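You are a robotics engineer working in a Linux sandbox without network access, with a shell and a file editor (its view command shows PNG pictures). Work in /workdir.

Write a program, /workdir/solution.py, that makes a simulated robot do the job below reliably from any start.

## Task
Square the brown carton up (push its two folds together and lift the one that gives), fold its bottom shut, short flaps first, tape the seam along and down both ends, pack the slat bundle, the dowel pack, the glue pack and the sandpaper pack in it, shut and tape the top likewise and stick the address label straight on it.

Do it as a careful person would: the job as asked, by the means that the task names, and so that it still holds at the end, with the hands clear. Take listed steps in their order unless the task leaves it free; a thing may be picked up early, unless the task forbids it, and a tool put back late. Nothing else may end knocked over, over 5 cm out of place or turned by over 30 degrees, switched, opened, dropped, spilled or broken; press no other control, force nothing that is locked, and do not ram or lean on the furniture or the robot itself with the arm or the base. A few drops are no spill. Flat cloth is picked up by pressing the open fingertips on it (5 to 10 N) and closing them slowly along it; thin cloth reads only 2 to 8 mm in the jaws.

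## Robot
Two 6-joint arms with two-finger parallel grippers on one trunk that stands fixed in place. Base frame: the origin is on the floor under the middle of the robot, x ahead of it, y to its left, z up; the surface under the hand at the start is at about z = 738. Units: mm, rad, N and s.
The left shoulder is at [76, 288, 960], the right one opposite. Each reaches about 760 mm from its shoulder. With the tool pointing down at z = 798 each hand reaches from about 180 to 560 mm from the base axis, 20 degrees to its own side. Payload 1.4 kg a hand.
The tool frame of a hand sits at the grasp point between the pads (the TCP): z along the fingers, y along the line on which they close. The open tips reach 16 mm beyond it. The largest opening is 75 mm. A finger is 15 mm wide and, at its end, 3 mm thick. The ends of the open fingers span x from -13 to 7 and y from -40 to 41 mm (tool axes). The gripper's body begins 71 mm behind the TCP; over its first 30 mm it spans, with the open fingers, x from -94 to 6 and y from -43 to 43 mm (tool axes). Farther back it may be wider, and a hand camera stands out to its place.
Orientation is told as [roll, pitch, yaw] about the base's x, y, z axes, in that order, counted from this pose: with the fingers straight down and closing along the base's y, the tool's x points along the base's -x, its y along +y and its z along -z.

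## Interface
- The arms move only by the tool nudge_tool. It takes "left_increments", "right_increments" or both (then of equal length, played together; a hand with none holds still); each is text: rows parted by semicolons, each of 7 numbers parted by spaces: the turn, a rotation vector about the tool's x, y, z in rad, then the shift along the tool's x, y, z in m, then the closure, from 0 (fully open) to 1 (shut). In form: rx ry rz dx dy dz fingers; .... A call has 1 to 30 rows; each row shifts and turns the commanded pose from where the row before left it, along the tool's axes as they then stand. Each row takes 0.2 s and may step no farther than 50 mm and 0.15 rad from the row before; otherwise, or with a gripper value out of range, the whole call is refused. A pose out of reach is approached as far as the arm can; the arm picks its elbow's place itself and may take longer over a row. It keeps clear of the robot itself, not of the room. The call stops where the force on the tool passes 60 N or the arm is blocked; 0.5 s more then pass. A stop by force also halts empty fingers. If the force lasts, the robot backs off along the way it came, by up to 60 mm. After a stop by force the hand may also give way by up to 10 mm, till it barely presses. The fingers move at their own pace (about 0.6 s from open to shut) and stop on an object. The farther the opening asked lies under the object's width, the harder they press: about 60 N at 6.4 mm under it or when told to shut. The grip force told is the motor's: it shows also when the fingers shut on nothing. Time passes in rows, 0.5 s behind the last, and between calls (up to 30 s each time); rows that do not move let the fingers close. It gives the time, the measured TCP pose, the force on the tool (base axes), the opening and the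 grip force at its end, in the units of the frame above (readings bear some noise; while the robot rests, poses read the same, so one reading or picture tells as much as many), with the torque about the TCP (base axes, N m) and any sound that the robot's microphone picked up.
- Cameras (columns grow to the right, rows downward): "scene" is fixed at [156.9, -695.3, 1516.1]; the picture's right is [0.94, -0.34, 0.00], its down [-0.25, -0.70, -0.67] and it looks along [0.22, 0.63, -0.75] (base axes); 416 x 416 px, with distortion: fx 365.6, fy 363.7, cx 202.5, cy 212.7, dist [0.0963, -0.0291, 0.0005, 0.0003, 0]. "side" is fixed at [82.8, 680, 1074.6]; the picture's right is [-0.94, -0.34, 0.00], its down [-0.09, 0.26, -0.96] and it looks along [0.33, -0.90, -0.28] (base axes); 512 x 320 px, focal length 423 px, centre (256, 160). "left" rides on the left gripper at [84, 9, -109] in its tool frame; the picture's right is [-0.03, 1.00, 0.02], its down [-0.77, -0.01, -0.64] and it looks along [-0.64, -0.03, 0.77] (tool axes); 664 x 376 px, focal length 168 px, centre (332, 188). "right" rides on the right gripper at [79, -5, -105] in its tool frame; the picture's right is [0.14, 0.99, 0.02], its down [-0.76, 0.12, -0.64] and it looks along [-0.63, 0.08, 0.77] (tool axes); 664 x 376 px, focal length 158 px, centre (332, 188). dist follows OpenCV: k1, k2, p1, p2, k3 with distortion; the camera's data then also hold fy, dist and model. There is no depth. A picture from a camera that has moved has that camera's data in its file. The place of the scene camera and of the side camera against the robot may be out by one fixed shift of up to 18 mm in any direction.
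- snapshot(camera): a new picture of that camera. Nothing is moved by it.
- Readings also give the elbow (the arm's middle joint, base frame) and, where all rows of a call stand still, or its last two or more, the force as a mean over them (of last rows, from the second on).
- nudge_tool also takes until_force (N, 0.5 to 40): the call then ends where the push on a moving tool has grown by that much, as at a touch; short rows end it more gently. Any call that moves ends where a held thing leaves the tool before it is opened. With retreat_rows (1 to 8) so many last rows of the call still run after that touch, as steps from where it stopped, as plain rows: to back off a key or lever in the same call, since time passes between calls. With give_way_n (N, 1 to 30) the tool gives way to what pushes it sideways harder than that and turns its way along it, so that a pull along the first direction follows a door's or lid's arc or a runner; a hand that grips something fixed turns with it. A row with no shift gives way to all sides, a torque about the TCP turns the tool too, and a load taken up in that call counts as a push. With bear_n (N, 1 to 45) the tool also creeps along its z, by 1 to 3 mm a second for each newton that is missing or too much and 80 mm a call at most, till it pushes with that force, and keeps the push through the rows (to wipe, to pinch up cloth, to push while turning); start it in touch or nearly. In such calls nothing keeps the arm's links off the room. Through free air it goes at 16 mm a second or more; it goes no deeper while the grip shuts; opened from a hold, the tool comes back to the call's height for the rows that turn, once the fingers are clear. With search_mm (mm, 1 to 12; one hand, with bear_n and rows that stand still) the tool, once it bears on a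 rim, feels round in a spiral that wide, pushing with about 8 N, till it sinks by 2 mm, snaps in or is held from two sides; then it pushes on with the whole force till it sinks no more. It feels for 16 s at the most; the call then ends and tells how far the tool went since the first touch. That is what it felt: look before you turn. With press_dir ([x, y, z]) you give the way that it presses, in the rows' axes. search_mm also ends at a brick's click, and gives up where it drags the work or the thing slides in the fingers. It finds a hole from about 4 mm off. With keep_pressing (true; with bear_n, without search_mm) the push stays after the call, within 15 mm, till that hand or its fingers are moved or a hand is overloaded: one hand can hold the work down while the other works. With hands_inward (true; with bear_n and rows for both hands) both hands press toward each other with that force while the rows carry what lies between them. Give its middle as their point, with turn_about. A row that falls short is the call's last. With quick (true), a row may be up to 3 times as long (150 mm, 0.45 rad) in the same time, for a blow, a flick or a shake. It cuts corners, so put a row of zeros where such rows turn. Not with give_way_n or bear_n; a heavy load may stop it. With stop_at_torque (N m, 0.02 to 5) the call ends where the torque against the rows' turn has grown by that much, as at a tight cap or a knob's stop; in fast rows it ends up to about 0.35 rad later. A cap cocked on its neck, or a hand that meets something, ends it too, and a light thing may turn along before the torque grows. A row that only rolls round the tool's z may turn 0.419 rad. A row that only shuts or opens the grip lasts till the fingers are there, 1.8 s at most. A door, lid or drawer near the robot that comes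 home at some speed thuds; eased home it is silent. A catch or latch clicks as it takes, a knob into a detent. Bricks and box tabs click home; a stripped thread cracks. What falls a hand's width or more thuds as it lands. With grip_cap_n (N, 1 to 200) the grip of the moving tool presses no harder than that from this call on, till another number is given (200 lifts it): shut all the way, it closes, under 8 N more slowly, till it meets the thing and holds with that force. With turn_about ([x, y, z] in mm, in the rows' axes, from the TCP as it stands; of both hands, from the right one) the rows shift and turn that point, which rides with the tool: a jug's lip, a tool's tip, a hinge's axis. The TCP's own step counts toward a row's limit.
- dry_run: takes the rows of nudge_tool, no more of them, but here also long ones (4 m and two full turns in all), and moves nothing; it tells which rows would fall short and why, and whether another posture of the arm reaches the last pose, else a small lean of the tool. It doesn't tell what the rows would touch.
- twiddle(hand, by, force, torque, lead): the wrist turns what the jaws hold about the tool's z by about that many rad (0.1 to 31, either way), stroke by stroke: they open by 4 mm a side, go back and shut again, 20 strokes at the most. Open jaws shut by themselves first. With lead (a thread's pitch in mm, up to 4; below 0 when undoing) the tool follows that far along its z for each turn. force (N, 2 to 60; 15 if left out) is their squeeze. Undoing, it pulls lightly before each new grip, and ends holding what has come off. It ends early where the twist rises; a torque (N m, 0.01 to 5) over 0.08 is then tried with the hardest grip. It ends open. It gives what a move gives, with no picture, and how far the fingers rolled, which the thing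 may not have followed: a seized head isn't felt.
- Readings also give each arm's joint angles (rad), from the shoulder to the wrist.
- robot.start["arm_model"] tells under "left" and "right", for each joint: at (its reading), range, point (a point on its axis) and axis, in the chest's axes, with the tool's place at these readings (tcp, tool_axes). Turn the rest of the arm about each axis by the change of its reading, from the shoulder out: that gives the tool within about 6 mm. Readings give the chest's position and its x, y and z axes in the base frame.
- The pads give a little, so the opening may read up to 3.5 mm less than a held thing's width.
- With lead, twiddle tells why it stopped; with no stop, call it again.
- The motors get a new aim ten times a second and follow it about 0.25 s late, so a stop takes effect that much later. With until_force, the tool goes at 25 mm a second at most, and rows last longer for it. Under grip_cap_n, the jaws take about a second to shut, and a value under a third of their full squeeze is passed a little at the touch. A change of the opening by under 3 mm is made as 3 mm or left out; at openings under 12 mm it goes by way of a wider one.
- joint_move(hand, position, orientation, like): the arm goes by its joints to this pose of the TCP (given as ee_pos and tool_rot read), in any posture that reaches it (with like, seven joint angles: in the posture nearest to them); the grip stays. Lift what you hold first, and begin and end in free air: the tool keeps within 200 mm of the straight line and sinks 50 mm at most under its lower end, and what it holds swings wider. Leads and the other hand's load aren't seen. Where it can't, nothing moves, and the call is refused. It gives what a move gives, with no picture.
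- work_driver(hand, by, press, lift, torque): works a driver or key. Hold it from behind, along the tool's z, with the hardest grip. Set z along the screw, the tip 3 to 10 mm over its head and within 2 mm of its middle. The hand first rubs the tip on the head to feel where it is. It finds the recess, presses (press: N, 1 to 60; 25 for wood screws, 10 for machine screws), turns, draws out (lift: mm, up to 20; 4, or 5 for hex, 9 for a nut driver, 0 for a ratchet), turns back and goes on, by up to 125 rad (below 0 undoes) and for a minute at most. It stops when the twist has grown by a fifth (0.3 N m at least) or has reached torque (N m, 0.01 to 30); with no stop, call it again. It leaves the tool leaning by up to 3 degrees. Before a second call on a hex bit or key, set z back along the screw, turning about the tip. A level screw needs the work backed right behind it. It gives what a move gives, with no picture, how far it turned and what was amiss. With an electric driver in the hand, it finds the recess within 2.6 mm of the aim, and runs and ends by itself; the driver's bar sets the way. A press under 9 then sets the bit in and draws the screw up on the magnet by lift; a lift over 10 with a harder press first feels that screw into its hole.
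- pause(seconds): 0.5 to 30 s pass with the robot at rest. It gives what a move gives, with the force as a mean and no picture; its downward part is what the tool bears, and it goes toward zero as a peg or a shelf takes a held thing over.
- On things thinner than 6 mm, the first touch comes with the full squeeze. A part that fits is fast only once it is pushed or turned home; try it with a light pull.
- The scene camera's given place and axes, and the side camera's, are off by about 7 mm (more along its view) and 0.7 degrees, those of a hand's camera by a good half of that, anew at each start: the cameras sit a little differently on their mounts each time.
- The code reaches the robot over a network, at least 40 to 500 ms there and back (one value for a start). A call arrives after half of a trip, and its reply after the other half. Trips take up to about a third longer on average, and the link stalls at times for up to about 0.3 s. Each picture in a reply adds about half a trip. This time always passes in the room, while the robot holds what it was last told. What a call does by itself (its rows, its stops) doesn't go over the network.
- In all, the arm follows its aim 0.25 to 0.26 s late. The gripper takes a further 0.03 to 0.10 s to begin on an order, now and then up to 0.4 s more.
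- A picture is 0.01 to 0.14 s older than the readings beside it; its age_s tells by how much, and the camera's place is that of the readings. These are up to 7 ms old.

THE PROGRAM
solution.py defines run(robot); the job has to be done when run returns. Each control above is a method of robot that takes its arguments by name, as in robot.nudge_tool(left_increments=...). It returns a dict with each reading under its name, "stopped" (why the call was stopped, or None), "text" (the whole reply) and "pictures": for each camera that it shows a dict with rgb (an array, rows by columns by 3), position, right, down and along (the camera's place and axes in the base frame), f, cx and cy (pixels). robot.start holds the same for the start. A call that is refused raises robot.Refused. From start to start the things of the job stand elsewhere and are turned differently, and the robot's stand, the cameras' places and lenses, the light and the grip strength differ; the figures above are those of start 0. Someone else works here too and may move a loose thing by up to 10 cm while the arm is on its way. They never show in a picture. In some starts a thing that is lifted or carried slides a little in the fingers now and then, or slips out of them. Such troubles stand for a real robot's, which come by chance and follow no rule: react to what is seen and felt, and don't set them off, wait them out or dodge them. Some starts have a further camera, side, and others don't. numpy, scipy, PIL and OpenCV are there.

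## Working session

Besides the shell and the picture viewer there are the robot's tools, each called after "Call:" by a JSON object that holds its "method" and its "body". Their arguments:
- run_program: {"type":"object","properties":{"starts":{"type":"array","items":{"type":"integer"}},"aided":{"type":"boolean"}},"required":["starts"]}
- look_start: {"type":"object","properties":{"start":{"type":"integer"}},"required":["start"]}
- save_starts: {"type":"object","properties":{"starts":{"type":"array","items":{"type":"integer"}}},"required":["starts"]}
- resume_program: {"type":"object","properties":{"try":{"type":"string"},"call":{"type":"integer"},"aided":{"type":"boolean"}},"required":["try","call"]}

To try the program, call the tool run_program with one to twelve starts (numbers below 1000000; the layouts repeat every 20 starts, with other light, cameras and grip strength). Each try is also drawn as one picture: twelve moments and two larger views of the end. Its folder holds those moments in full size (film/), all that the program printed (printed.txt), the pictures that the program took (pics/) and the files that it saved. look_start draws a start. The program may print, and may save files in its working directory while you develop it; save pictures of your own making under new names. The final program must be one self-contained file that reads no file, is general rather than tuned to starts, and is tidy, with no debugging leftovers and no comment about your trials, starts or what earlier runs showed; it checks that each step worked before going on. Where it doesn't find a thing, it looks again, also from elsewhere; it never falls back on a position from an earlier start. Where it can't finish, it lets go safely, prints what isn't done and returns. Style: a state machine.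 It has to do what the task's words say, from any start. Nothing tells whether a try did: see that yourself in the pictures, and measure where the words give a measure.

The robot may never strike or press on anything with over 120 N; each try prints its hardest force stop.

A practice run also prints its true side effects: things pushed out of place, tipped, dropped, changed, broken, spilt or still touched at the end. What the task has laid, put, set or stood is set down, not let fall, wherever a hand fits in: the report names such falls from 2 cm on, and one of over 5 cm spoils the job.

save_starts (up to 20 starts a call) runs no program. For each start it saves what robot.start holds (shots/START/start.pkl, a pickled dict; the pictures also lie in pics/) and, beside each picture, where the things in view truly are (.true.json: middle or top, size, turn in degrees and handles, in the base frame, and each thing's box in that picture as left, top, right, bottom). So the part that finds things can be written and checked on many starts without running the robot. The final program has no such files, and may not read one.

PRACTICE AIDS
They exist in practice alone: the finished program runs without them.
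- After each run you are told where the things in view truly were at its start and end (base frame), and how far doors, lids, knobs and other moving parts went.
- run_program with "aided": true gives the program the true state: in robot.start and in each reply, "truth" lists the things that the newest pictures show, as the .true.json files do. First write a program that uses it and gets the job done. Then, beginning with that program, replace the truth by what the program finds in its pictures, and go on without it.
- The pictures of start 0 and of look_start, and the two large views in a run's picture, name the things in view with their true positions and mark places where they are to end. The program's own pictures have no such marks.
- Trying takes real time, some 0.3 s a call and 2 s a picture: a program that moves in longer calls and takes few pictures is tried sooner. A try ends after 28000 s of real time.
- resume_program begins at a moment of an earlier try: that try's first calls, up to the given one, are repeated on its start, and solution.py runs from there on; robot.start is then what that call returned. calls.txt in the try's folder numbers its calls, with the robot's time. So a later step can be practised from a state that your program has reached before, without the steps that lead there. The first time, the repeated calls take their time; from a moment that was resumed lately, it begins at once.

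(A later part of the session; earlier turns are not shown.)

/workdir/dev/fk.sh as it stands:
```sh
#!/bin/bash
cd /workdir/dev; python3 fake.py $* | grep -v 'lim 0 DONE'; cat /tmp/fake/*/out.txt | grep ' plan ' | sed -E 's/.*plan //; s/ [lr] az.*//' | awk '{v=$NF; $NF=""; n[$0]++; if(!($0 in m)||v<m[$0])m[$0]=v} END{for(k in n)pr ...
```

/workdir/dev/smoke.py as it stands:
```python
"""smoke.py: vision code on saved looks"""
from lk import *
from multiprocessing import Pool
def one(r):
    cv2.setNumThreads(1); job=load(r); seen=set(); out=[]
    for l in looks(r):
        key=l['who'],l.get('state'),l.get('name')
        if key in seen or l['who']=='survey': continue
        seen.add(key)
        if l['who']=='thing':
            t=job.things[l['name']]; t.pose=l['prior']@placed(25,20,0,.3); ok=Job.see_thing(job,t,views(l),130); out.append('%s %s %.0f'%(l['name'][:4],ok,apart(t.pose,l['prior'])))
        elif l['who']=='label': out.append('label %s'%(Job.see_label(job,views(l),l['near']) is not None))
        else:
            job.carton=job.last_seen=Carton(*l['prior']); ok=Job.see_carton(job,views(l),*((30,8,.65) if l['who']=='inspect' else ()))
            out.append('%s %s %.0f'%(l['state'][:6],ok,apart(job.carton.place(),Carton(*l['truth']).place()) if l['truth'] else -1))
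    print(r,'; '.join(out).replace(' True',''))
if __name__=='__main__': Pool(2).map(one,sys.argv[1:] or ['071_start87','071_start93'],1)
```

```bash
cd /workdir/dev; sed -n 790,1085p job.py
```

```text
        if self.carton.other_flaps:
            return self.stand_up
        if apart(place, facing) > 35 + 30 * int(self.setbacks["tip_over"]):
            self.slide_carton(facing)
            return self.tip_over
        point = lambda h, out, ahead, up: apply(place, (-SIDE[h] * (124 + out), ahead, up))
        lying = lambda: Carton(0, 0, self.floor, 0, SQUARE, other_flaps=SQUARE).moved(place @ placed(0, -12, 0))
        inward, options = {h: SIDE[h] * place[:3, 0] for h in HANDS}, {}
        for h in HANDS:
            (askew, across, _), upright = (inward[h] @ TURNS).T, TURNS[:, 2, 1]
            fitting = (np.abs(askew) < 0.4) & (np.abs(upright) > 0.68) & (np.sign(upright) * across > 0.62) & (TURNS[:, 2, 2] < 0)
            turns = TURNS[fitting]
            options[h] = Options(tips_at([point(h, *step) for step in TIPPING], turns, lower_pad(turns)), WIDEST, touching=3,
                                 liking=-30 * np.abs(np.abs(askew[fitting]) - 0.12))
        scenes = [self.scene()] * 2 + [self.around()] * 3 + [self.around() + lying().boxes()] * 2
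        turns = {h: options[h].poses[way, 0, :3, :3] for h, way in self.plan(options, scenes, "turn the carton over").items()}
        LOG("   pads", *[100 * inward[h] @ turns[h] for h in HANDS])
        poses = lambda steps, force=0.0: {h: [self.touching(h, turns[h], point(h, *step), force * inward[h], lower_pad(turns[h])) for step in steps]
                                          for h in HANDS}
        span = lambda: -sum(apply(arms.pose(h), lower_pad(turns[h])) @ inward[h] for h in HANDS)
        for hand in HANDS:
            arms.grip(hand, WIDEST)
        self.go({h: path[0] for h, path in poses(TIPPING[:1]).items()})
        self.glance()
        place = self.carton.place()
        arms.move(poses(TIPPING[:2]), step=10)
        arms.move(poses(TIPPING[1:2], 7.5), step=8)
        length, self.carton = span(), lying()
        arms.move(poses(TIPPING[2:3], 7.5), step=4)
        PEEK(self, "scene")
        arms.move(poses(TIPPING[2:3], 5), step=4, rows=3)
        PEEK(self, "scene"); LOG("   span", length, span())
        if span() < length - 10:
            raise Trouble("the carton has slipped out")
        arms.move(poses(TIPPING[3:6], 7.5), step=5)
        arms.move(poses(TIPPING[5:]), step=8)
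        self.inspect()
        return self.tip_over

    def slot_for(self, pack):
        """The packs lie in two rows of two layers."""
        layer, row = divmod(PACKS.index(pack.name), 2)
        below = 2 * self.things[PACKS[row]].half[2] * layer
        return self.carton.place() @ placed(0, (-32, 31)[row], 9 + below + pack.half[2])

    def pack(self):
        """Lays the next pack in the carton, with its middle well over what it rests on."""
        waiting = [self.things[name] for name in PACKS if self.things[name] not in self.packed]
        if not waiting:
            return self.fold_short
        pack = waiting[0]
        grips, liking = pack_grips(pack)
        play = min(106 - pack.half[0], 22)
        ends = np.array([placed(along, 0, abs(tilt) / 3) @ about(0, rad(tilt)) @ about(2, end)
                         for along in (0, -play, play) for tilt in range(-12, 13, 4) for end in (0, math.pi)])
        liking = liking - 25 * np.abs(ends[:, 1:2, 2])
        if len(self.packed) >= 2:
            below = self.packed[-2]
            offset = np.abs(inverse(below.pose) @ self.slot_for(pack) @ ends)[:, :1, 3]
            liking = liking - np.clip(offset + 20 - below.half[0], 0, 20)
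        rise = 2 * TOP + FLAP + 20 + pack.half[0] / 4 + pack.half[2] - (self.slot_for(pack)[2, 3] - self.floor)
        options, scenes = self.carry_options(pack, grips, liking, self.slot_for(pack) @ ends, rise), [self.scene(pack)] * 4
        hand = self.handiest(options, scenes)
        if rate(hand, options[hand], scenes).max() < ENOUGH and self.shift_pack(pack):
            return self.pack
        end, grip = divmod(self.plan({hand: options[hand]}, scenes, f"pack the {pack.name}")[hand], len(grips))
        self.pick(pack, hand, grips[grip], 55)
        over = lambda: above(hand, self.slot_for(pack) @ ends[end] @ self.held[hand][1], rise)
        self.go({hand: over()})
        self.glance()
        self.arms.move({hand: over()})
        self.put_down(hand, self.slot_for(pack) @ ends[end], rise)
        self.packed.append(pack)
        if len(waiting) == 1:
            self.inspect()
        return self.pack

    # ------------------------------------------------------------ labelling
    def plan_laying(self, carton, grips, ease=math.inf):
        """How well the label can be laid on the carton and pressed down, with the best of these grips and the best spot for that."""
        scene, plans = self.around() + carton.boxes(), []
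        for spot in LABEL_SPOTS:
            over, last = top_of(carton) @ spot @ LAYING[[0, -1], None] @ grips
            scores = np.minimum(ease, rate("right", Options(np.stack([over, last, drawn_out(last)], 1), 14), [scene] * 3))
            scores += (scores >= ENOUGH) * 9 * (1 - np.abs(grips[:, 1, 2]))
            pinning = choose(pinning_options(top_of(carton) @ spot, last[scores.argmax()]), [scene] * 5)[0]
            plans.append((scores.max() + 3 * min(pinning - 22, 0), grips[scores.argmax()], spot))
        return max(plans, key=lambda plan: plan[0])

    def see_label(self, views, near):
        """The pose of the label where it lies on the carton, or None."""
        guesses = [near @ placed(x, y, 2, rad(yaw)) for x in (0, -22, 22) for y in (0, -16, 16) for yaw in (0, -12, 12)]
        rows = [BENT_LABEL.settle((*T[:3, 3], yaw_of(T), 0, 0, 0.2), (12, 12, 3, 0.2, 0.1, 0.05, 0.3), views, (4.5, 3, 2, 1.4, 1)) for T in guesses]
        total, seen = BENT_LABEL.evidence(rows, views, 3.0)
        fit, (x, y, _, yaw, *_) = max(zip(total / (seen + 30), rows), key=lambda found: found[0])
        LOG("   label", xyy(inverse(near) @ placed(x, y, 0, yaw)), "q%.2f" % fit, TRUE_LABEL(self, near, views))
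        return placed(x, y, top_of(self.carton)[2, 3], yaw) if fit > 0.28 else None

    def take_label(self):
        """Turns the carton so that the label can be laid on it, and takes the label off its feeder by the free end."""
        arms, label = self.arms, self.things["label"]
        self.examine(label)
        taking = lambda grips: np.stack([drawn_out(label.pose @ LABEL[0] @ grips), label.pose @ LABEL[0] @ grips], -3)
        scenes = [self.scene(label) + [Solid(label.pose @ FEEDER[0], FEEDER[1])]] * 2
        ease = rate("right", Options(taking(LABEL_GRIPS), 14), scenes)
        turned = [self.carton] + [self.carton.moved(self.places["work"] @ about(2, rad(angle))) for angle in (0, -30, -55, -80, -100)]
        plans = [(*self.plan_laying(carton, LABEL_GRIPS, ease), carton) for carton in turned]
        _, grip, _, carton = max(plans, key=lambda plan: plan[0] + 4 * (plan is plans[0]))
        LOG("   label", np.array([plan[0] for plan in plans]), "fingers", 100 * grip[:3, 2])
        if carton is not self.carton:
            self.slide_carton(carton.place())
            return self.take_label
        self.plan({"right": Options(taking(grip[None]), 14)}, scenes, "take the label")
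        arms.grip("right", 30)
        self.go({"right": taking(grip)[0]})
        arms.move({"right": taking(grip)}, step=10)
        arms.grip("right", 0)
        PEEK(self, "right")
        arms.move({"right": shifted(taking(grip)[1], vec(10, 125)[:, None] * EZ)}, step=8)
        self.label_grip = grip
        return self.lay_label

    def lay_label(self):
        """Drags the hanging label flat onto a long flap, and sets it straight while it is still in the fingers."""
        arms, grip, before = self.arms, self.label_grip, self.carton
        arms.grip("right", 0)
        arms.carried["right"] = np.c_[apply(inverse(grip), HANGING_LABEL), np.full(len(HANGING_LABEL), 12)]
        self.label_spot = self.plan_laying(self.carton, grip[None])[2]
        spot = lambda: top_of(self.carton) @ self.label_spot
        self.go({"right": spot() @ LAYING[0] @ grip})
        self.inspect()
        if apart(before.place(), self.carton.place()) > NEAR:
            return self.lay_label
        arms.move({"right": spot() @ LAYING @ grip}, step=6)
        arms.carried["right"], self.label_laid = NO_BALLS, True
        for tolerance in (6, 9, 14):
            views = self.views_of(spot()[:3, 3], ["left"], (200, 300), [arms.look("right")])
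            self.see_carton(views)
            laid = self.see_label(views, spot())
            if laid is None:
                self.label_laid = False
                self.back_off("right")
                return self.take_label
            miss = inverse(spot()) @ laid
            if abs(yaw_of(miss)) < rad(1.5) and np.all(np.abs(miss[:2, 3]) < (2.5 * tolerance, tolerance)):
                break
            arms.move({"right": [blend(laid, spot(), s) @ inverse(laid) @ arms.aimed["right"] for s in (0.5, 1)]}, step=4, rows=2)
        return self.pin_label

    def pin_label(self):
        """The left fingertips pin the label, so that it stays when the right hand lets go."""
        arms, spot = self.arms, top_of(self.carton) @ self.label_spot
        holding = spot @ LAYING[-1] @ self.label_grip
        holding[:2, 3] = arms.pose("right")[:2, 3]
        turn_left = TURNS[self.plan(pinning_options(spot, holding), [self.scene()] * 5, "pin the label")["left"]]
        dab = lambda along, up, force=0: self.touching("left", turn_left, apply(spot, (along, 0, up)), -force * EZ)
        arms.grip("left", 0)
        arms.travel("left", dab(50, 70), self.scene())
        arms.move({"left": [dab(25, 30), dab(25, 0), dab(25, 0, 6)]}, step=10)
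        self.free_label()
        arms.move({"left": [dab(25, 0), dab(25, 30), dab(50, 70)]}, step=10)
        self.back_off("right")
        return self.press_label

    def free_label(self):
        """The right hand stops pulling at the label that it has laid, opens and draws out."""
        arms, self.label_laid = self.arms, False
        holding = shifted(arms.aimed["right"], (arms.pose("right") - arms.aimed["right"])[:3, 3] * (0.7, 0.7, 0))
        arms.move({"right": holding}, step=5)
        arms.grip("right", 12)
        arms.move({"right": drawn_out(holding)}, step=5)
        PEEK(self, "right")

    def press_label(self):
        """Presses the label down all over with the fingertips."""
        spot = top_of(self.carton) @ self.label_spot
        steps = [(x, y, up, force) for x, y in DABS for up, force in ((15, 0), (0, 0), (0, 6), (0, 6), (0, 0), (15, 0))] + [(0, 0, 70, 0)]
        options = Options(tips_at(apply(spot, [(0, 0, 70), (42, 22, 0), (42, -22, 0), (-42, 22, 0), (-42, -22, 0)]), TURNS), liking=-10 * TURNS[:, 2, 2])
        turn_left = TURNS[self.plan({"left": options}, [self.scene()] * 5, "press the label down")["left"]]
        dabs = [self.touching("left", turn_left, apply(spot, step[:3]), -step[3] * EZ) for step in steps]
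        self.arms.grip("left", 0)
        self.go({"left": dabs[-1]})
        self.arms.move({"left": dabs}, step=10, rows=2)
        return self.check_label

    def check_label(self):
        """A label that isn't on the carton may have stuck to the finger, and is laid again."""
        views = self.views_of(top_of(self.carton)[:3, 3], HANDS)
        self.see_carton(views, 30, 8)
        laid = self.see_label(views, top_of(self.carton) @ self.label_spot)
        if laid is None:
            return self.lay_label if self.visits["check_label"] < 3 else self.give_up
        self.label_stuck = True
        if abs(wrap(yaw_of(laid) - self.carton.yaw, math.pi)) > rad(5):
            print("Not done: the label isn't straight.")
        return self.withdraw

    # ------------------------------------------------------------ when a step hasn't worked, and at the end
    def let_go(self):
        """Puts down what the hands hold and draws them back."""
        arms = self.arms
        for hand in HANDS:
            if hand in self.held and not self.holds(hand):
                thing, grip = self.held[hand]
                fallen = arms.pose(hand) @ inverse(grip)
                thing.pose = placed(*fallen[:2, 3], self.floor + thing.half[2], yaw_of(fallen))
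                self.lost.append(thing)
                self.forget_load(hand)
            if hand not in self.held and arms.opening[hand] < 25 and arms.width(hand) > 1:
                arms.move({hand: arms.pose(hand)}, step=15)
                arms.grip(hand, min(arms.width(hand) + 25, WIDEST))
        for hand in HANDS:
            self.back_off(hand)
        for hand, (thing, grip) in list(self.held.items()):
            self.go({hand: shifted(thing.pose @ grip, 60 * EZ)})
            self.put_down(hand, thing.pose)

    def has_fallen_in(self, pack):
        """A pack that was lost over the carton is in it, unless it is seen beside it."""
        over_carton = lambda margin: covered(pack.pose[:3, 3], [self.footprint(self.carton, margin)])
        return over_carton(25) and (not self.see_thing(pack, self.views_of(pack.pose[:3, 3], HANDS * 2), 250) or over_carton(0))

    def clear_round(self, poses):
        """Looks for the packs that lie near these tool poses, and takes away those that have got into the way."""
        for pack in (self.things[name] for name in PACKS):
            if pack not in self.packed and min(np.linalg.norm((T - pack.pose)[:3, 3]) for T in poses) < 300:
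                with contextlib.suppress(Trouble):
                    self.examine(pack)
                if not self.is_free(pack, pack.pose, self.work_zones(), -30):
                    self.shift_pack(pack)

    def recover(self):
        """Lets go, looks how things stand now, and takes up the step that was broken off."""
        if not self.carton:
            return self.interrupted
        if self.label_laid:
            self.interrupted = self.pin_label
            self.free_label()
        self.let_go()
        self.inspect()
        while self.lost:
            thing = self.lost[-1]
            if self.interrupted == self.pack and self.has_fallen_in(thing):
                self.packed.append(thing)
            else:
                self.examine(thing)
            self.lost.pop()
        if len(self.mishaps) >= (1 if self.interrupted in (self.lay_out, self.square) else 2):
            self.clear_round(self.mishaps[-1].values())
        return {self.fold_short: self.stand_up, self.fold_long: self.stand_up, self.tape: self.ready_gun,
                self.pin_label: self.press_label}.get(self.interrupted, self.interrupted)

    def give_up(self):
        steps = (("squaring the carton", bool(self.carton) and abs(self.carton.shear) < rad(25)),
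                 ("shutting and taping its bottom", self.strips >= 2), ("packing it", len(self.packed) == len(PACKS)),
                 ("shutting and taping its top", self.strips >= 4), ("sticking the label on", self.label_stuck))
        print("Not done:", ", ".join(name for name, done in steps if not done) or "the last check")
        if self.carton:
            with contextlib.suppress(Trouble):
                self.let_go()
            with contextlib.suppress(Trouble):
                self.withdraw()

    def withdraw(self):
        self.go({hand: tool_pose(hand, HOME) for hand in HANDS})

    def advance(self, state):
        """Runs a state and gives the next one; None at the end."""
        name = state.__name__
        self.visits[name] += 1
        if self.visits[name] > MOST_VISITS.get(name, 20) or self.setbacks[name] >= MOST_SETBACKS:
            return self.give_up
        try:
            following = state()
        except (Trouble, ValueError, IndexError) as trouble:
            print(f"{name.replace('_', ' ')}: {trouble}")
            TROUBLE(self, name, trouble)
            self.setbacks[name] += 0.3 if isinstance(trouble, Moved) else 1
            if state != self.recover:
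                self.interrupted = state
                self.mishaps += [] if isinstance(trouble, Moved) else [dict(self.arms.aimed)]
            return self.recover
        self.setbacks[name] = 0
        if state == self.interrupted:
            self.mishaps = []
        return following


def run(robot):
    job = Job(robot)
    state = job.survey
    while state:
        state = job.advance(state)
```

```bash
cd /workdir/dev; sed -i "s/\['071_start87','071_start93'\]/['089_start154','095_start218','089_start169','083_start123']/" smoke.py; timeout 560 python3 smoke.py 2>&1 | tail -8
```

```text
089_start154 slat 7; sand 2; glue 3; dowe 1; lay_ou 11; recove 3
089_start169 slat 24; sand 3; glue 2; lay_ou 4; lay_ou 2; dowe 6; recove 0
083_start123 slat 70; glue 3; dowe 2; lay_ou 2; lay_ou 2; sand 2; recove 1
```

```bash
cd /workdir/dev; (timeout 900 ./fk.sh > /tmp/fk.out 2>&1 &) ; cat bench.py | sed -n 1,300p
```

```text
# ---------------------------------------------------------------- what is known of the bench, and skills for working at it
HOME = vec(-0.3, 0.0, 1.5, 1.2, 1.7, -0.2)
ASIDE = vec(-0.9, 0.0, 1.6, 1.2, 2.2, -0.2)
SURVEY = [HOME, (0.1, 0.5, 1.9, 1.3, 0.9, 1.1), (-0.5, 0.2, 2.2, 0.3, 1.1, 1.9), (0.1, 0.2, 2.3, -0.2, 1.3, 1.9),
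          (0.5, 0.5, 1.4, 1.4, 2.1, 1.1), (-0.7, -0.1, 1.7, 1.3, 1.8, -0.4), (0.3, 0.6, 1.7, 1.1, 2.5, -1.6),
          (0.0, 0.2, 2.3, 1.0, 2.4, -1.8), (0.7, 0.1, 2.2, 1.4, 1.6, -1.8)]
HEADINGS = {"tape gun": range(-90, 91, 10), "flat carton": range(-132, -47, 6), "label": range(-40, 41, 10),
            "leaflet": range(-21, 22, 3)}
GUN_BALLS = vec((-140, -17, 0, 18), (-110, -17, 0, 18), (-80, -17, 0, 18), (140, -49, 14, 15), (140, -49, -14, 15),
                (128, -20, 16, 10), (128, -20, -16, 10), (100, -25, -12, 17),
                *[(35 + 30 * math.cos(a), 9 + 30 * math.sin(a), 0, 29) for a in np.radians(range(0, 360, 60))])
GUN_WEIGHT, GUN_CENTRE = 4.5, vec(15, -5, 0)
GRAIN_DEPTH = 1.0                       # mm by which the table's grain seems to lie under its top
NEAR = 18.0                             # mm by which a thing may be off its expected place without a new plan


def balls_in_hand(thing, grip):
    """Balls that cover a held thing, in tool axes."""
    if thing.name == "tape gun":
        balls = GUN_BALLS
    else:
        (length, width), radius = thing.half[:2] - thing.half[2], thing.half[2]
        balls = vec(*[(x, y, 0, radius) for x in np.linspace(-length, length, 5) for y in (-width, width)])
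    return np.column_stack([apply(inverse(grip), balls[:, :3]), balls[:, 3]])


def pack_grips(pack):
    """Tool poses in a pack's axes that take it by its width, and how much each is liked."""
    grips, liking = [], []
    alongs = (0, -20, 20, -38, 38) if pack.half[0] > 80 else (0,)
    for along, pitch, roll, flip in itertools.product(alongs, (0, -15, 15, 30, 42, -30), (0, -12, 12), (0, 1)):
        R = placed(along, 0, 0, math.pi * flip) @ about(0, rad(roll)) @ about(1, -rad(pitch)) @ frame((0, 0, 0), DOWN)
        lowest = apply(R, [(x, y, 16) for x in (-13, 7) for y in (-35, 35)])[:, 2].min()
        grips.append(shifted(R, -2 * R[:3, 0] * EX + EZ * (max(5 - pack.half[2], pack.half[2] - 24) - abs(roll) / 4 - lowest)))
        liking.append(-abs(pitch) / 8 - abs(roll) - abs(along) / 8)
    return np.array(grips), np.array(liking)


def pinches(half_width, depth):
    """Tool poses that pinch a sheet near its edge (x is the sheet's normal, z points over the edge)."""
    grips = []
    for slant, along, flip in itertools.product(np.radians(range(-90, 91, 15)), np.linspace(-half_width, half_width, 7), (1, -1)):
        fingers = vec(0, -math.sin(slant), -math.cos(slant))
        grip = frame((0, along, depth), aim(fingers, flip * np.cross(EX, fingers)))
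        body = np.column_stack([apply(grip, HAND_BALLS[:, :3]), HAND_BALLS[:, 3]])
        if gap_to_box(body, frame((0, 0, depth - 100)), vec(0, half_width + 15, 114)).min() > 3:
            grips.append(grip)
    return np.array(grips)


def above(hand, T, rise):
    """Tool poses over these. High up, the arm gets there only with the fingers leaning outward."""
    foot = placed(*np.moveaxis(T[..., :3, 3], -1, 0), np.arctan2(T[..., 1, 3] - 300 * SIDE[hand], T[..., 0, 3] - 60))
    along_jaws = rise * EZ - min(rise, 115) * T[..., 2:3, 1] * T[..., :3, 1]
    return shifted(foot @ about(1, -rad(max(rise - 115, 0) / 6)) @ inverse(foot) @ T, along_jaws)


def drawn_back(T, distance=55):
    return T @ placed(0, 0, -distance)


class Bench:
    def __init__(self, robot):
        self.arms = Arms(robot)
        self.table, self.floor = None, 740.0
        self.things, self.packed, self.lost = {}, [], []
        self.carton = self.last_seen = None
        self.clarity = 0.55             # how well the carton has fitted its pictures of late
        self.doubts = []                # where a thing and the hand were when a quick look missed it
        self.mishaps = []               # the hands' aims when the step in work went wrong
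        self.held = {}                  # hand: the thing and the tool's pose in its axes

    # ------------------------------------------------------------ room to move
    def around(self, *without):
        """Boxes for the table, the walls behind and beside it, and the things on it but the carton."""
        skipped = [*without, *self.packed, *(thing for thing, _ in self.held.values())]
        boxes = [(self.table, TABLE_HALF * (3, 3, 1)), (self.table @ frame(TABLE_HALF * (2, 0, 0)), TABLE_HALF * (1, 3, 20)),
                 (self.table @ frame(TABLE_HALF * (0, -2.05, 0)), TABLE_HALF * (3, 1, 20))]
        return boxes + [box for thing in self.things.values() if thing not in skipped for box in thing.boxes()]

    def scene(self, *without):
        return self.around(*without) + self.carton.boxes()

    def on_table(self, points, margin=0.0):
        return covered(points, [(self.table, TABLE_HALF)], -margin)

    def plan(self, options, scenes, purpose):
        """The way for each hand that works. A hand that doesn't is taken out of the other's way."""
        options = {h: o._replace(liking=o.liking - 25 * self.has_failed(h, o.poses)) for h, o in options.items()}
        score, ways = choose(options, scenes)
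        if score < ENOUGH:
            raise Trouble(f"there is no room to {purpose}")
        for hand, way in ways.items():
            if OTHER[hand] not in ways:
                q = np.vstack([self.arms.joints(hand), joints_for(hand, options[hand].poses[way])[0]])
                self.make_way(OTHER[hand], arm_balls(hand, np.linspace(q[:-1], q[1:], 3).reshape(-1, 6), 40).reshape(1, -1, 4),
                              scenes[len(scenes) // 2] + scenes[-1])
        return ways

    def has_failed(self, hand, ways):
        """How often each way has gone wrong in this step."""
        return sum(((np.linalg.norm(ways[..., :3, 3] - aims[hand][:3, 3], axis=-1) < 60)
                    & (np.linalg.norm(ways[..., :3, :3] - aims[hand][:3, :3], axis=(-1, -2)) < 0.6)).any(-1) for aims in self.mishaps)

    def handiest(self, options, scenes):
        return max(options, key=lambda h: rate(h, options[h], scenes).max())

    def make_way(self, hand, balls, boxes):
        own = self.arms.balls(hand)
        if (gap_between(own, balls)[0] < 70 or gap_to_boxes(own, boxes)[0] < 30) and not len(self.arms.carried[hand]):
            self.take_view(hand, self.carton.pose()[:3, 3], avoid=balls, boxes=boxes)

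    def go(self, goals):
        """Takes the hands to free poses, one after the other."""
        arms = self.arms
        room = {h: arm_balls(h, joints_for(h, T)[0], arms.width(h), arms.carried[h]) for h, T in goals.items()}
        gap = lambda h: gap_between(room[h], arms.balls(OTHER[h]))[0]
        order = sorted(goals, key=gap, reverse=True)
        if gap(order[0]) < 15 or not arms.route(order[0], goals[order[0]], self.scene()):
            arms.travel(OTHER[order[0]], tool_pose(OTHER[order[0]], ASIDE), self.scene())
        for hand in order:
            arms.travel(hand, goals[hand], self.scene())

    def back_off(self, hand):
        """Draws a hand away from whatever it is close to."""
        T = self.arms.pose(hand)
        ways = np.array([unit(d) for d in itertools.product((-1, 0, 1), (-1, 0, 1), (0, 1, 3)) if any(d)] + [-T[:3, 2]])
        poses = shifted(T, ways[:, None] * vec(20, 40, 60)[:, None])
        q, margin = joints_for(hand, poses)
        balls = arm_balls(hand, q.reshape(-1, 6), self.arms.width(hand), self.arms.carried[hand])
        gaps = np.min([gap_to_self(hand, balls), gap_between(balls, self.arms.balls(OTHER[hand])),
                       gap_to_boxes(balls, self.scene())], 0).reshape(-1, 3)
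        merit = np.minimum(gaps, 30).sum(1) - 15 * ways @ T[:3, 2] + 2000 * np.minimum(margin.min(1) - 0.04, 0)
        self.arms.move({hand: [T, poses[merit.argmax(), -1]]}, step=15)

    # ------------------------------------------------------------ looking
    def take_stock(self, views):
        """Learns the arms' errors, the table and where everything lies from one or more rounds of views of the whole table."""
        latest = views[-2 * len(SURVEY):]
        least = 0.33 * len(latest) / len(views)
        errors, height, _ = calibrate(views, self.arms.errors, self.floor, [match_marks], (20, 20, 8, 8, 3, 3, 1.5, 1.5, 1, 1))
        errors, height, _ = calibrate(views, errors, height, [match_grain], (6, 3, 2, 1, 1, 1))
        flat = self.find_all(latest, find_table(views, height), ["tape gun", "flat carton"], 0.1)["flat carton"]
        for tolerances in ((4, 2, 1, 1), (1, 0.5, 0.5, 0.5)):
            errors, height, share = calibrate(views, errors, height, [match_marks, match_grain], tolerances, flat.boxes())
        if share < 0.4:
            raise Trouble("the views of the table don't agree")
        height += GRAIN_DEPTH
        self.table, self.floor = find_table(views, height), height
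        self.things = self.find_all(latest, self.table, KINDS, max(least, 0.1))
        self.arms.errors = errors
        self.arms.aimed = {h: self.arms.pose(h) for h in HANDS}
        self.carton = self.last_seen = Carton(0, 0, height, 0, SQUARE, rad(88)).moved(self.things.pop("flat carton").pose)

    @staticmethod
    def find_all(views, table, names, least):
        """Finds the things one by one; of the packs, which are much alike, always the clearest first."""
        found, (ahead, aside, _) = {}, apply(inverse(table), MAP).transpose(2, 0, 1)
        while len(found) < len(names):
            waiting = [Thing(name) for name in names if name not in found]
            sightings = [(thing, thing.search(views, table, [box for other in found.values() for box in other.boxes()],
                                              {"leaflet": ahead > 0, "label": aside < 150}.get(thing.name, True),
                                              yaw_of(table) + np.radians(HEADINGS.get(thing.name, range(0, 180, 12)))))
                         for thing in (waiting if waiting[0].name in PACKS else waiting[:1])]
            thing, sighting = max(sightings, key=lambda s: s[1][2])
            thing.pose, thing.half, thing.clarity = sighting
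            if thing.clarity < least:
                raise Trouble(f"the {thing.name} isn't found")
            found[thing.name] = thing
        return found

    def take_view(self, hand, target, distances=(290, 400), avoid=None, boxes=(), unlike=(), facing=EZ):
        """Takes a hand to where its camera sees the target's face, from another side than the cameras at unlike."""
        poses = viewpoints(target, distances)
        scores, q = rate(hand, Options(poses[:, None], self.arms.width(hand), touching=0), [self.around()]), joints_for(hand, poses)[0]
        poses, q = poses[scores >= 20], q[scores >= 20]
        if not len(q):
            raise Trouble(f"the {hand} camera can't get a view")
        balls, sights = arm_balls(hand, q, self.arms.width(hand)), (poses @ CAMERA)[:, :3, 3] - target
        others = [self.arms.balls(OTHER[hand])] + ([] if avoid is None else [avoid])
        gap = np.min([gap_between(balls, b) - 35 for b in others] + [gap_to_boxes(balls, [*self.scene(), *boxes])], 0)
        merit = np.minimum(gap, 40) - 2 * np.abs(q - self.arms.joints(hand)).max(1) + np.minimum(SIDE[hand] * poses[:, 1, 3] - 100, 0) / 12
        screens = TRUNK + ([] if covered(target, [self.footprint(self.carton)]) else self.carton.boxes())
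        for offset in vec((0, 0, 0), (70, 0, 0), (-70, 0, 0), (0, 70, 0), (0, -70, 0)):
            merit -= 8 * (first_hit(target + offset, sights - offset, *map(np.array, zip(*screens))) < 1)
        sights /= np.linalg.norm(sights, axis=1, keepdims=True)
        merit += 80 * np.minimum(sights @ facing, 0.5)
        for eye in unlike:
            merit -= 20 * np.maximum(sights @ unit(eye - target), 0.3)
        self.arms.travel(hand, poses[merit.argmax()] if gap[merit.argmax()] > 5 else tool_pose(hand, ASIDE), self.scene())

    def views_of(self, target, hands, distances=(290, 400), views=()):
        """These views and one more from each of the hands, each from another side."""
        views = list(views)
        for hand in hands:
            if not len(self.arms.carried[hand]):
                self.take_view(hand, target, distances, unlike=[view.pose[:3, 3] for view in views])
                views.append(self.arms.look(hand))
        return views

    def see_carton(self, views, reach=10, tries=0, least=0.45):
        guesses = [self.carton]
        if reach > 100:
            guesses += [self.carton._replace(pitch=pitch, yaw=self.carton.yaw + rad(turned), shear=0.0)
                        for pitch, turned in ((0.0, 0), (0.0, 90), (SQUARE, 0), (SQUARE, 180))]
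        fits = [guess.fit(views, reach, tries) for guess in guesses]
        if tries and apart(self.last_seen.pose(), self.carton.pose()) > NEAR:
            fits.append(self.last_seen.fit(views, reach, tries // 2))
        carton, fit = max(fits, key=lambda found: found[1] + 0.04 * (found is fits[0]))
        NOTE.append("q%.2f" % fit)
        if fit < least * self.clarity:
            return False
        self.carton = self.last_seen = carton
        self.clarity = np.clip(0.7 * self.clarity + 0.3 * fit, 0.4, 0.7)
        return True

    def inspect(self):
        """Looks the carton over from two sides, and from more, and farther afield, if that leaves doubt."""
        views = []
        for distances, *search in (((290, 400), 30, 8, 0.65), ((330, 460), 80, 30, 0.6), ((380, 520), 130, 25, 0.5)):
            views = self.views_of(self.carton.pose()[:3, 3], HANDS, distances, views)
            if self.see_carton(views, *search):
                return
        raise Trouble("the carton isn't found")

    def is_new_doubt(self, pose):
        """Notes that a quick look has missed a thing at this pose. If it did so before and the thing was there, the view is to blame."""
        case = np.r_[pose[:3, 3], min((self.arms.tip(h) for h in HANDS), key=lambda tip: np.linalg.norm(tip - pose[:3, 3]))]
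        self.doubts.append(case)
        return all(np.abs(case - other).max() > 10 for other in self.doubts[:-1])

    def glance(self):
        """Looks at the carton from where the hands are, just before they touch it."""
        before = self.carton
        if not self.see_carton([self.arms.look(h) for h in HANDS]) or apart(before.pose(), self.carton.pose()) > NEAR:
            if self.is_new_doubt(before.pose()):
                raise Moved("the carton has moved")
            self.carton = before

    def see_thing(self, thing, views, reach):
        """Takes the thing to be where it seems to be, within so many mm of its last place, and tells whether that is sure."""
        others = [box for other in self.things.values() if other is not thing for box in other.boxes()] + [self.footprint(self.carton)]
        yaws = yaw_of(thing.pose) + np.radians({"tape gun": range(-180, 180, 10), "label": range(-50, 51, 10)}.get(thing.name, range(-84, 85, 12)))
        found = [thing.fit_whole(views, self.floor, thing.pose, thing.resting(self.floor))]
        if found[0][2] < 0.7 * thing.clarity:
            found.append(thing.search(views, self.table, others, np.linalg.norm(MAP[..., :2] - thing.pose[:2, 3], axis=-1) < reach, yaws))
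        if thing in self.lost and thing.name in PACKS:
            toppled = copy.copy(thing)
            toppled.half = thing.half[[0, 2, 1]]
            found += [toppled.fit(views, self.floor, *pose[:2, 3], yaw_of(pose)) for pose, _, fit in found if fit > 0]
        if thing.name == "tape gun" and apart(views[0].pose, views[-1].pose) > 60 and max(f[2] for f in found) < 0.75 * thing.clarity:
            found.append(thing.search_fallen(views, self.table))
        pose, half, fit = max(found, key=lambda f: f[2])
        NOTE.append("fit %.2f/%.2f" % (fit, thing.clarity))
        if fit > 0.33 * thing.clarity:
            thing.pose, thing.half = pose, half
        return fit > (0.48 if side_of(thing.pose) else 0.55) * thing.clarity

    def examine(self, thing):
        """Finds a thing again from close by, or else from farther off. If it seems to be elsewhere, the next look has to bear that out."""
        views = []
        for *distances, reach in ((200, 330, 160), (260, 400, 280), (230, 380, 160), (350, 520, 700), (230, 380, 160), (260, 400, 280)):
            before = thing.pose
            views = self.views_of(before[:3, 3], ["left" if before[1, 3] > 0 else "right"] * 2, distances, views[-2:])
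            if self.see_thing(thing, views[-2:], reach) and apart(before, thing.pose) < 60:
                return
        raise Trouble(f"the {thing.name} isn't found")

    def check_on(self, thing, hand):
        """Looks at a thing from over it, just before the hand touches it."""
        before = thing.pose
        if not self.see_thing(thing, [self.arms.look(hand)], 130) or apart(before, thing.pose) > NEAR:
            thing.pose = before
            if self.is_new_doubt(before):
                self.examine(thing)
                raise Moved(f"the {thing.name} has moved")

    @staticmethod
    def footprint(carton, margin=0.0):
        lying = carton.pitch > 1
        return carton.place(), vec(124 + 87 * abs(math.sin(carton.shear)), 136 if lying else 89, 0) + margin

    # ------------------------------------------------------------ pushing with the fingertips
    @staticmethod
    def touching(hand, R, point, force=(0, 0, 0), tip=TIP):
        return leaning(hand, frame(point - R @ tip, R), force, tip)

    @staticmethod
    def shove_options(start, goal, contacts, steepness):
        """For fingertips that push a thing along; a contact is a point of its side and the way out from there."""
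        stages = [(start, 22, 50), (start, 18, 0), *[(blend(start, goal, s), 8, 0) for s in (0.25, 0.5, 0.75, 1)], (goal, 22, 50)]
        options = {}
        for h, (point, out) in contacts.items():
            turns = TURNS[(TURNS[:, 2, 2] < -steepness) & ((TURNS[:, :, 2] @ stages[3][0][:3, :3] @ out < 0.45) | (len(contacts) == 1))]
            options[h] = Options(tips_at([apply(T, point + gap * out + up * EZ) for T, gap, up in stages], turns), liking=-10 * turns[:, 2, 2])
        return options, [stage[0] for stage in stages]

    def feel_table(self, poses):
```

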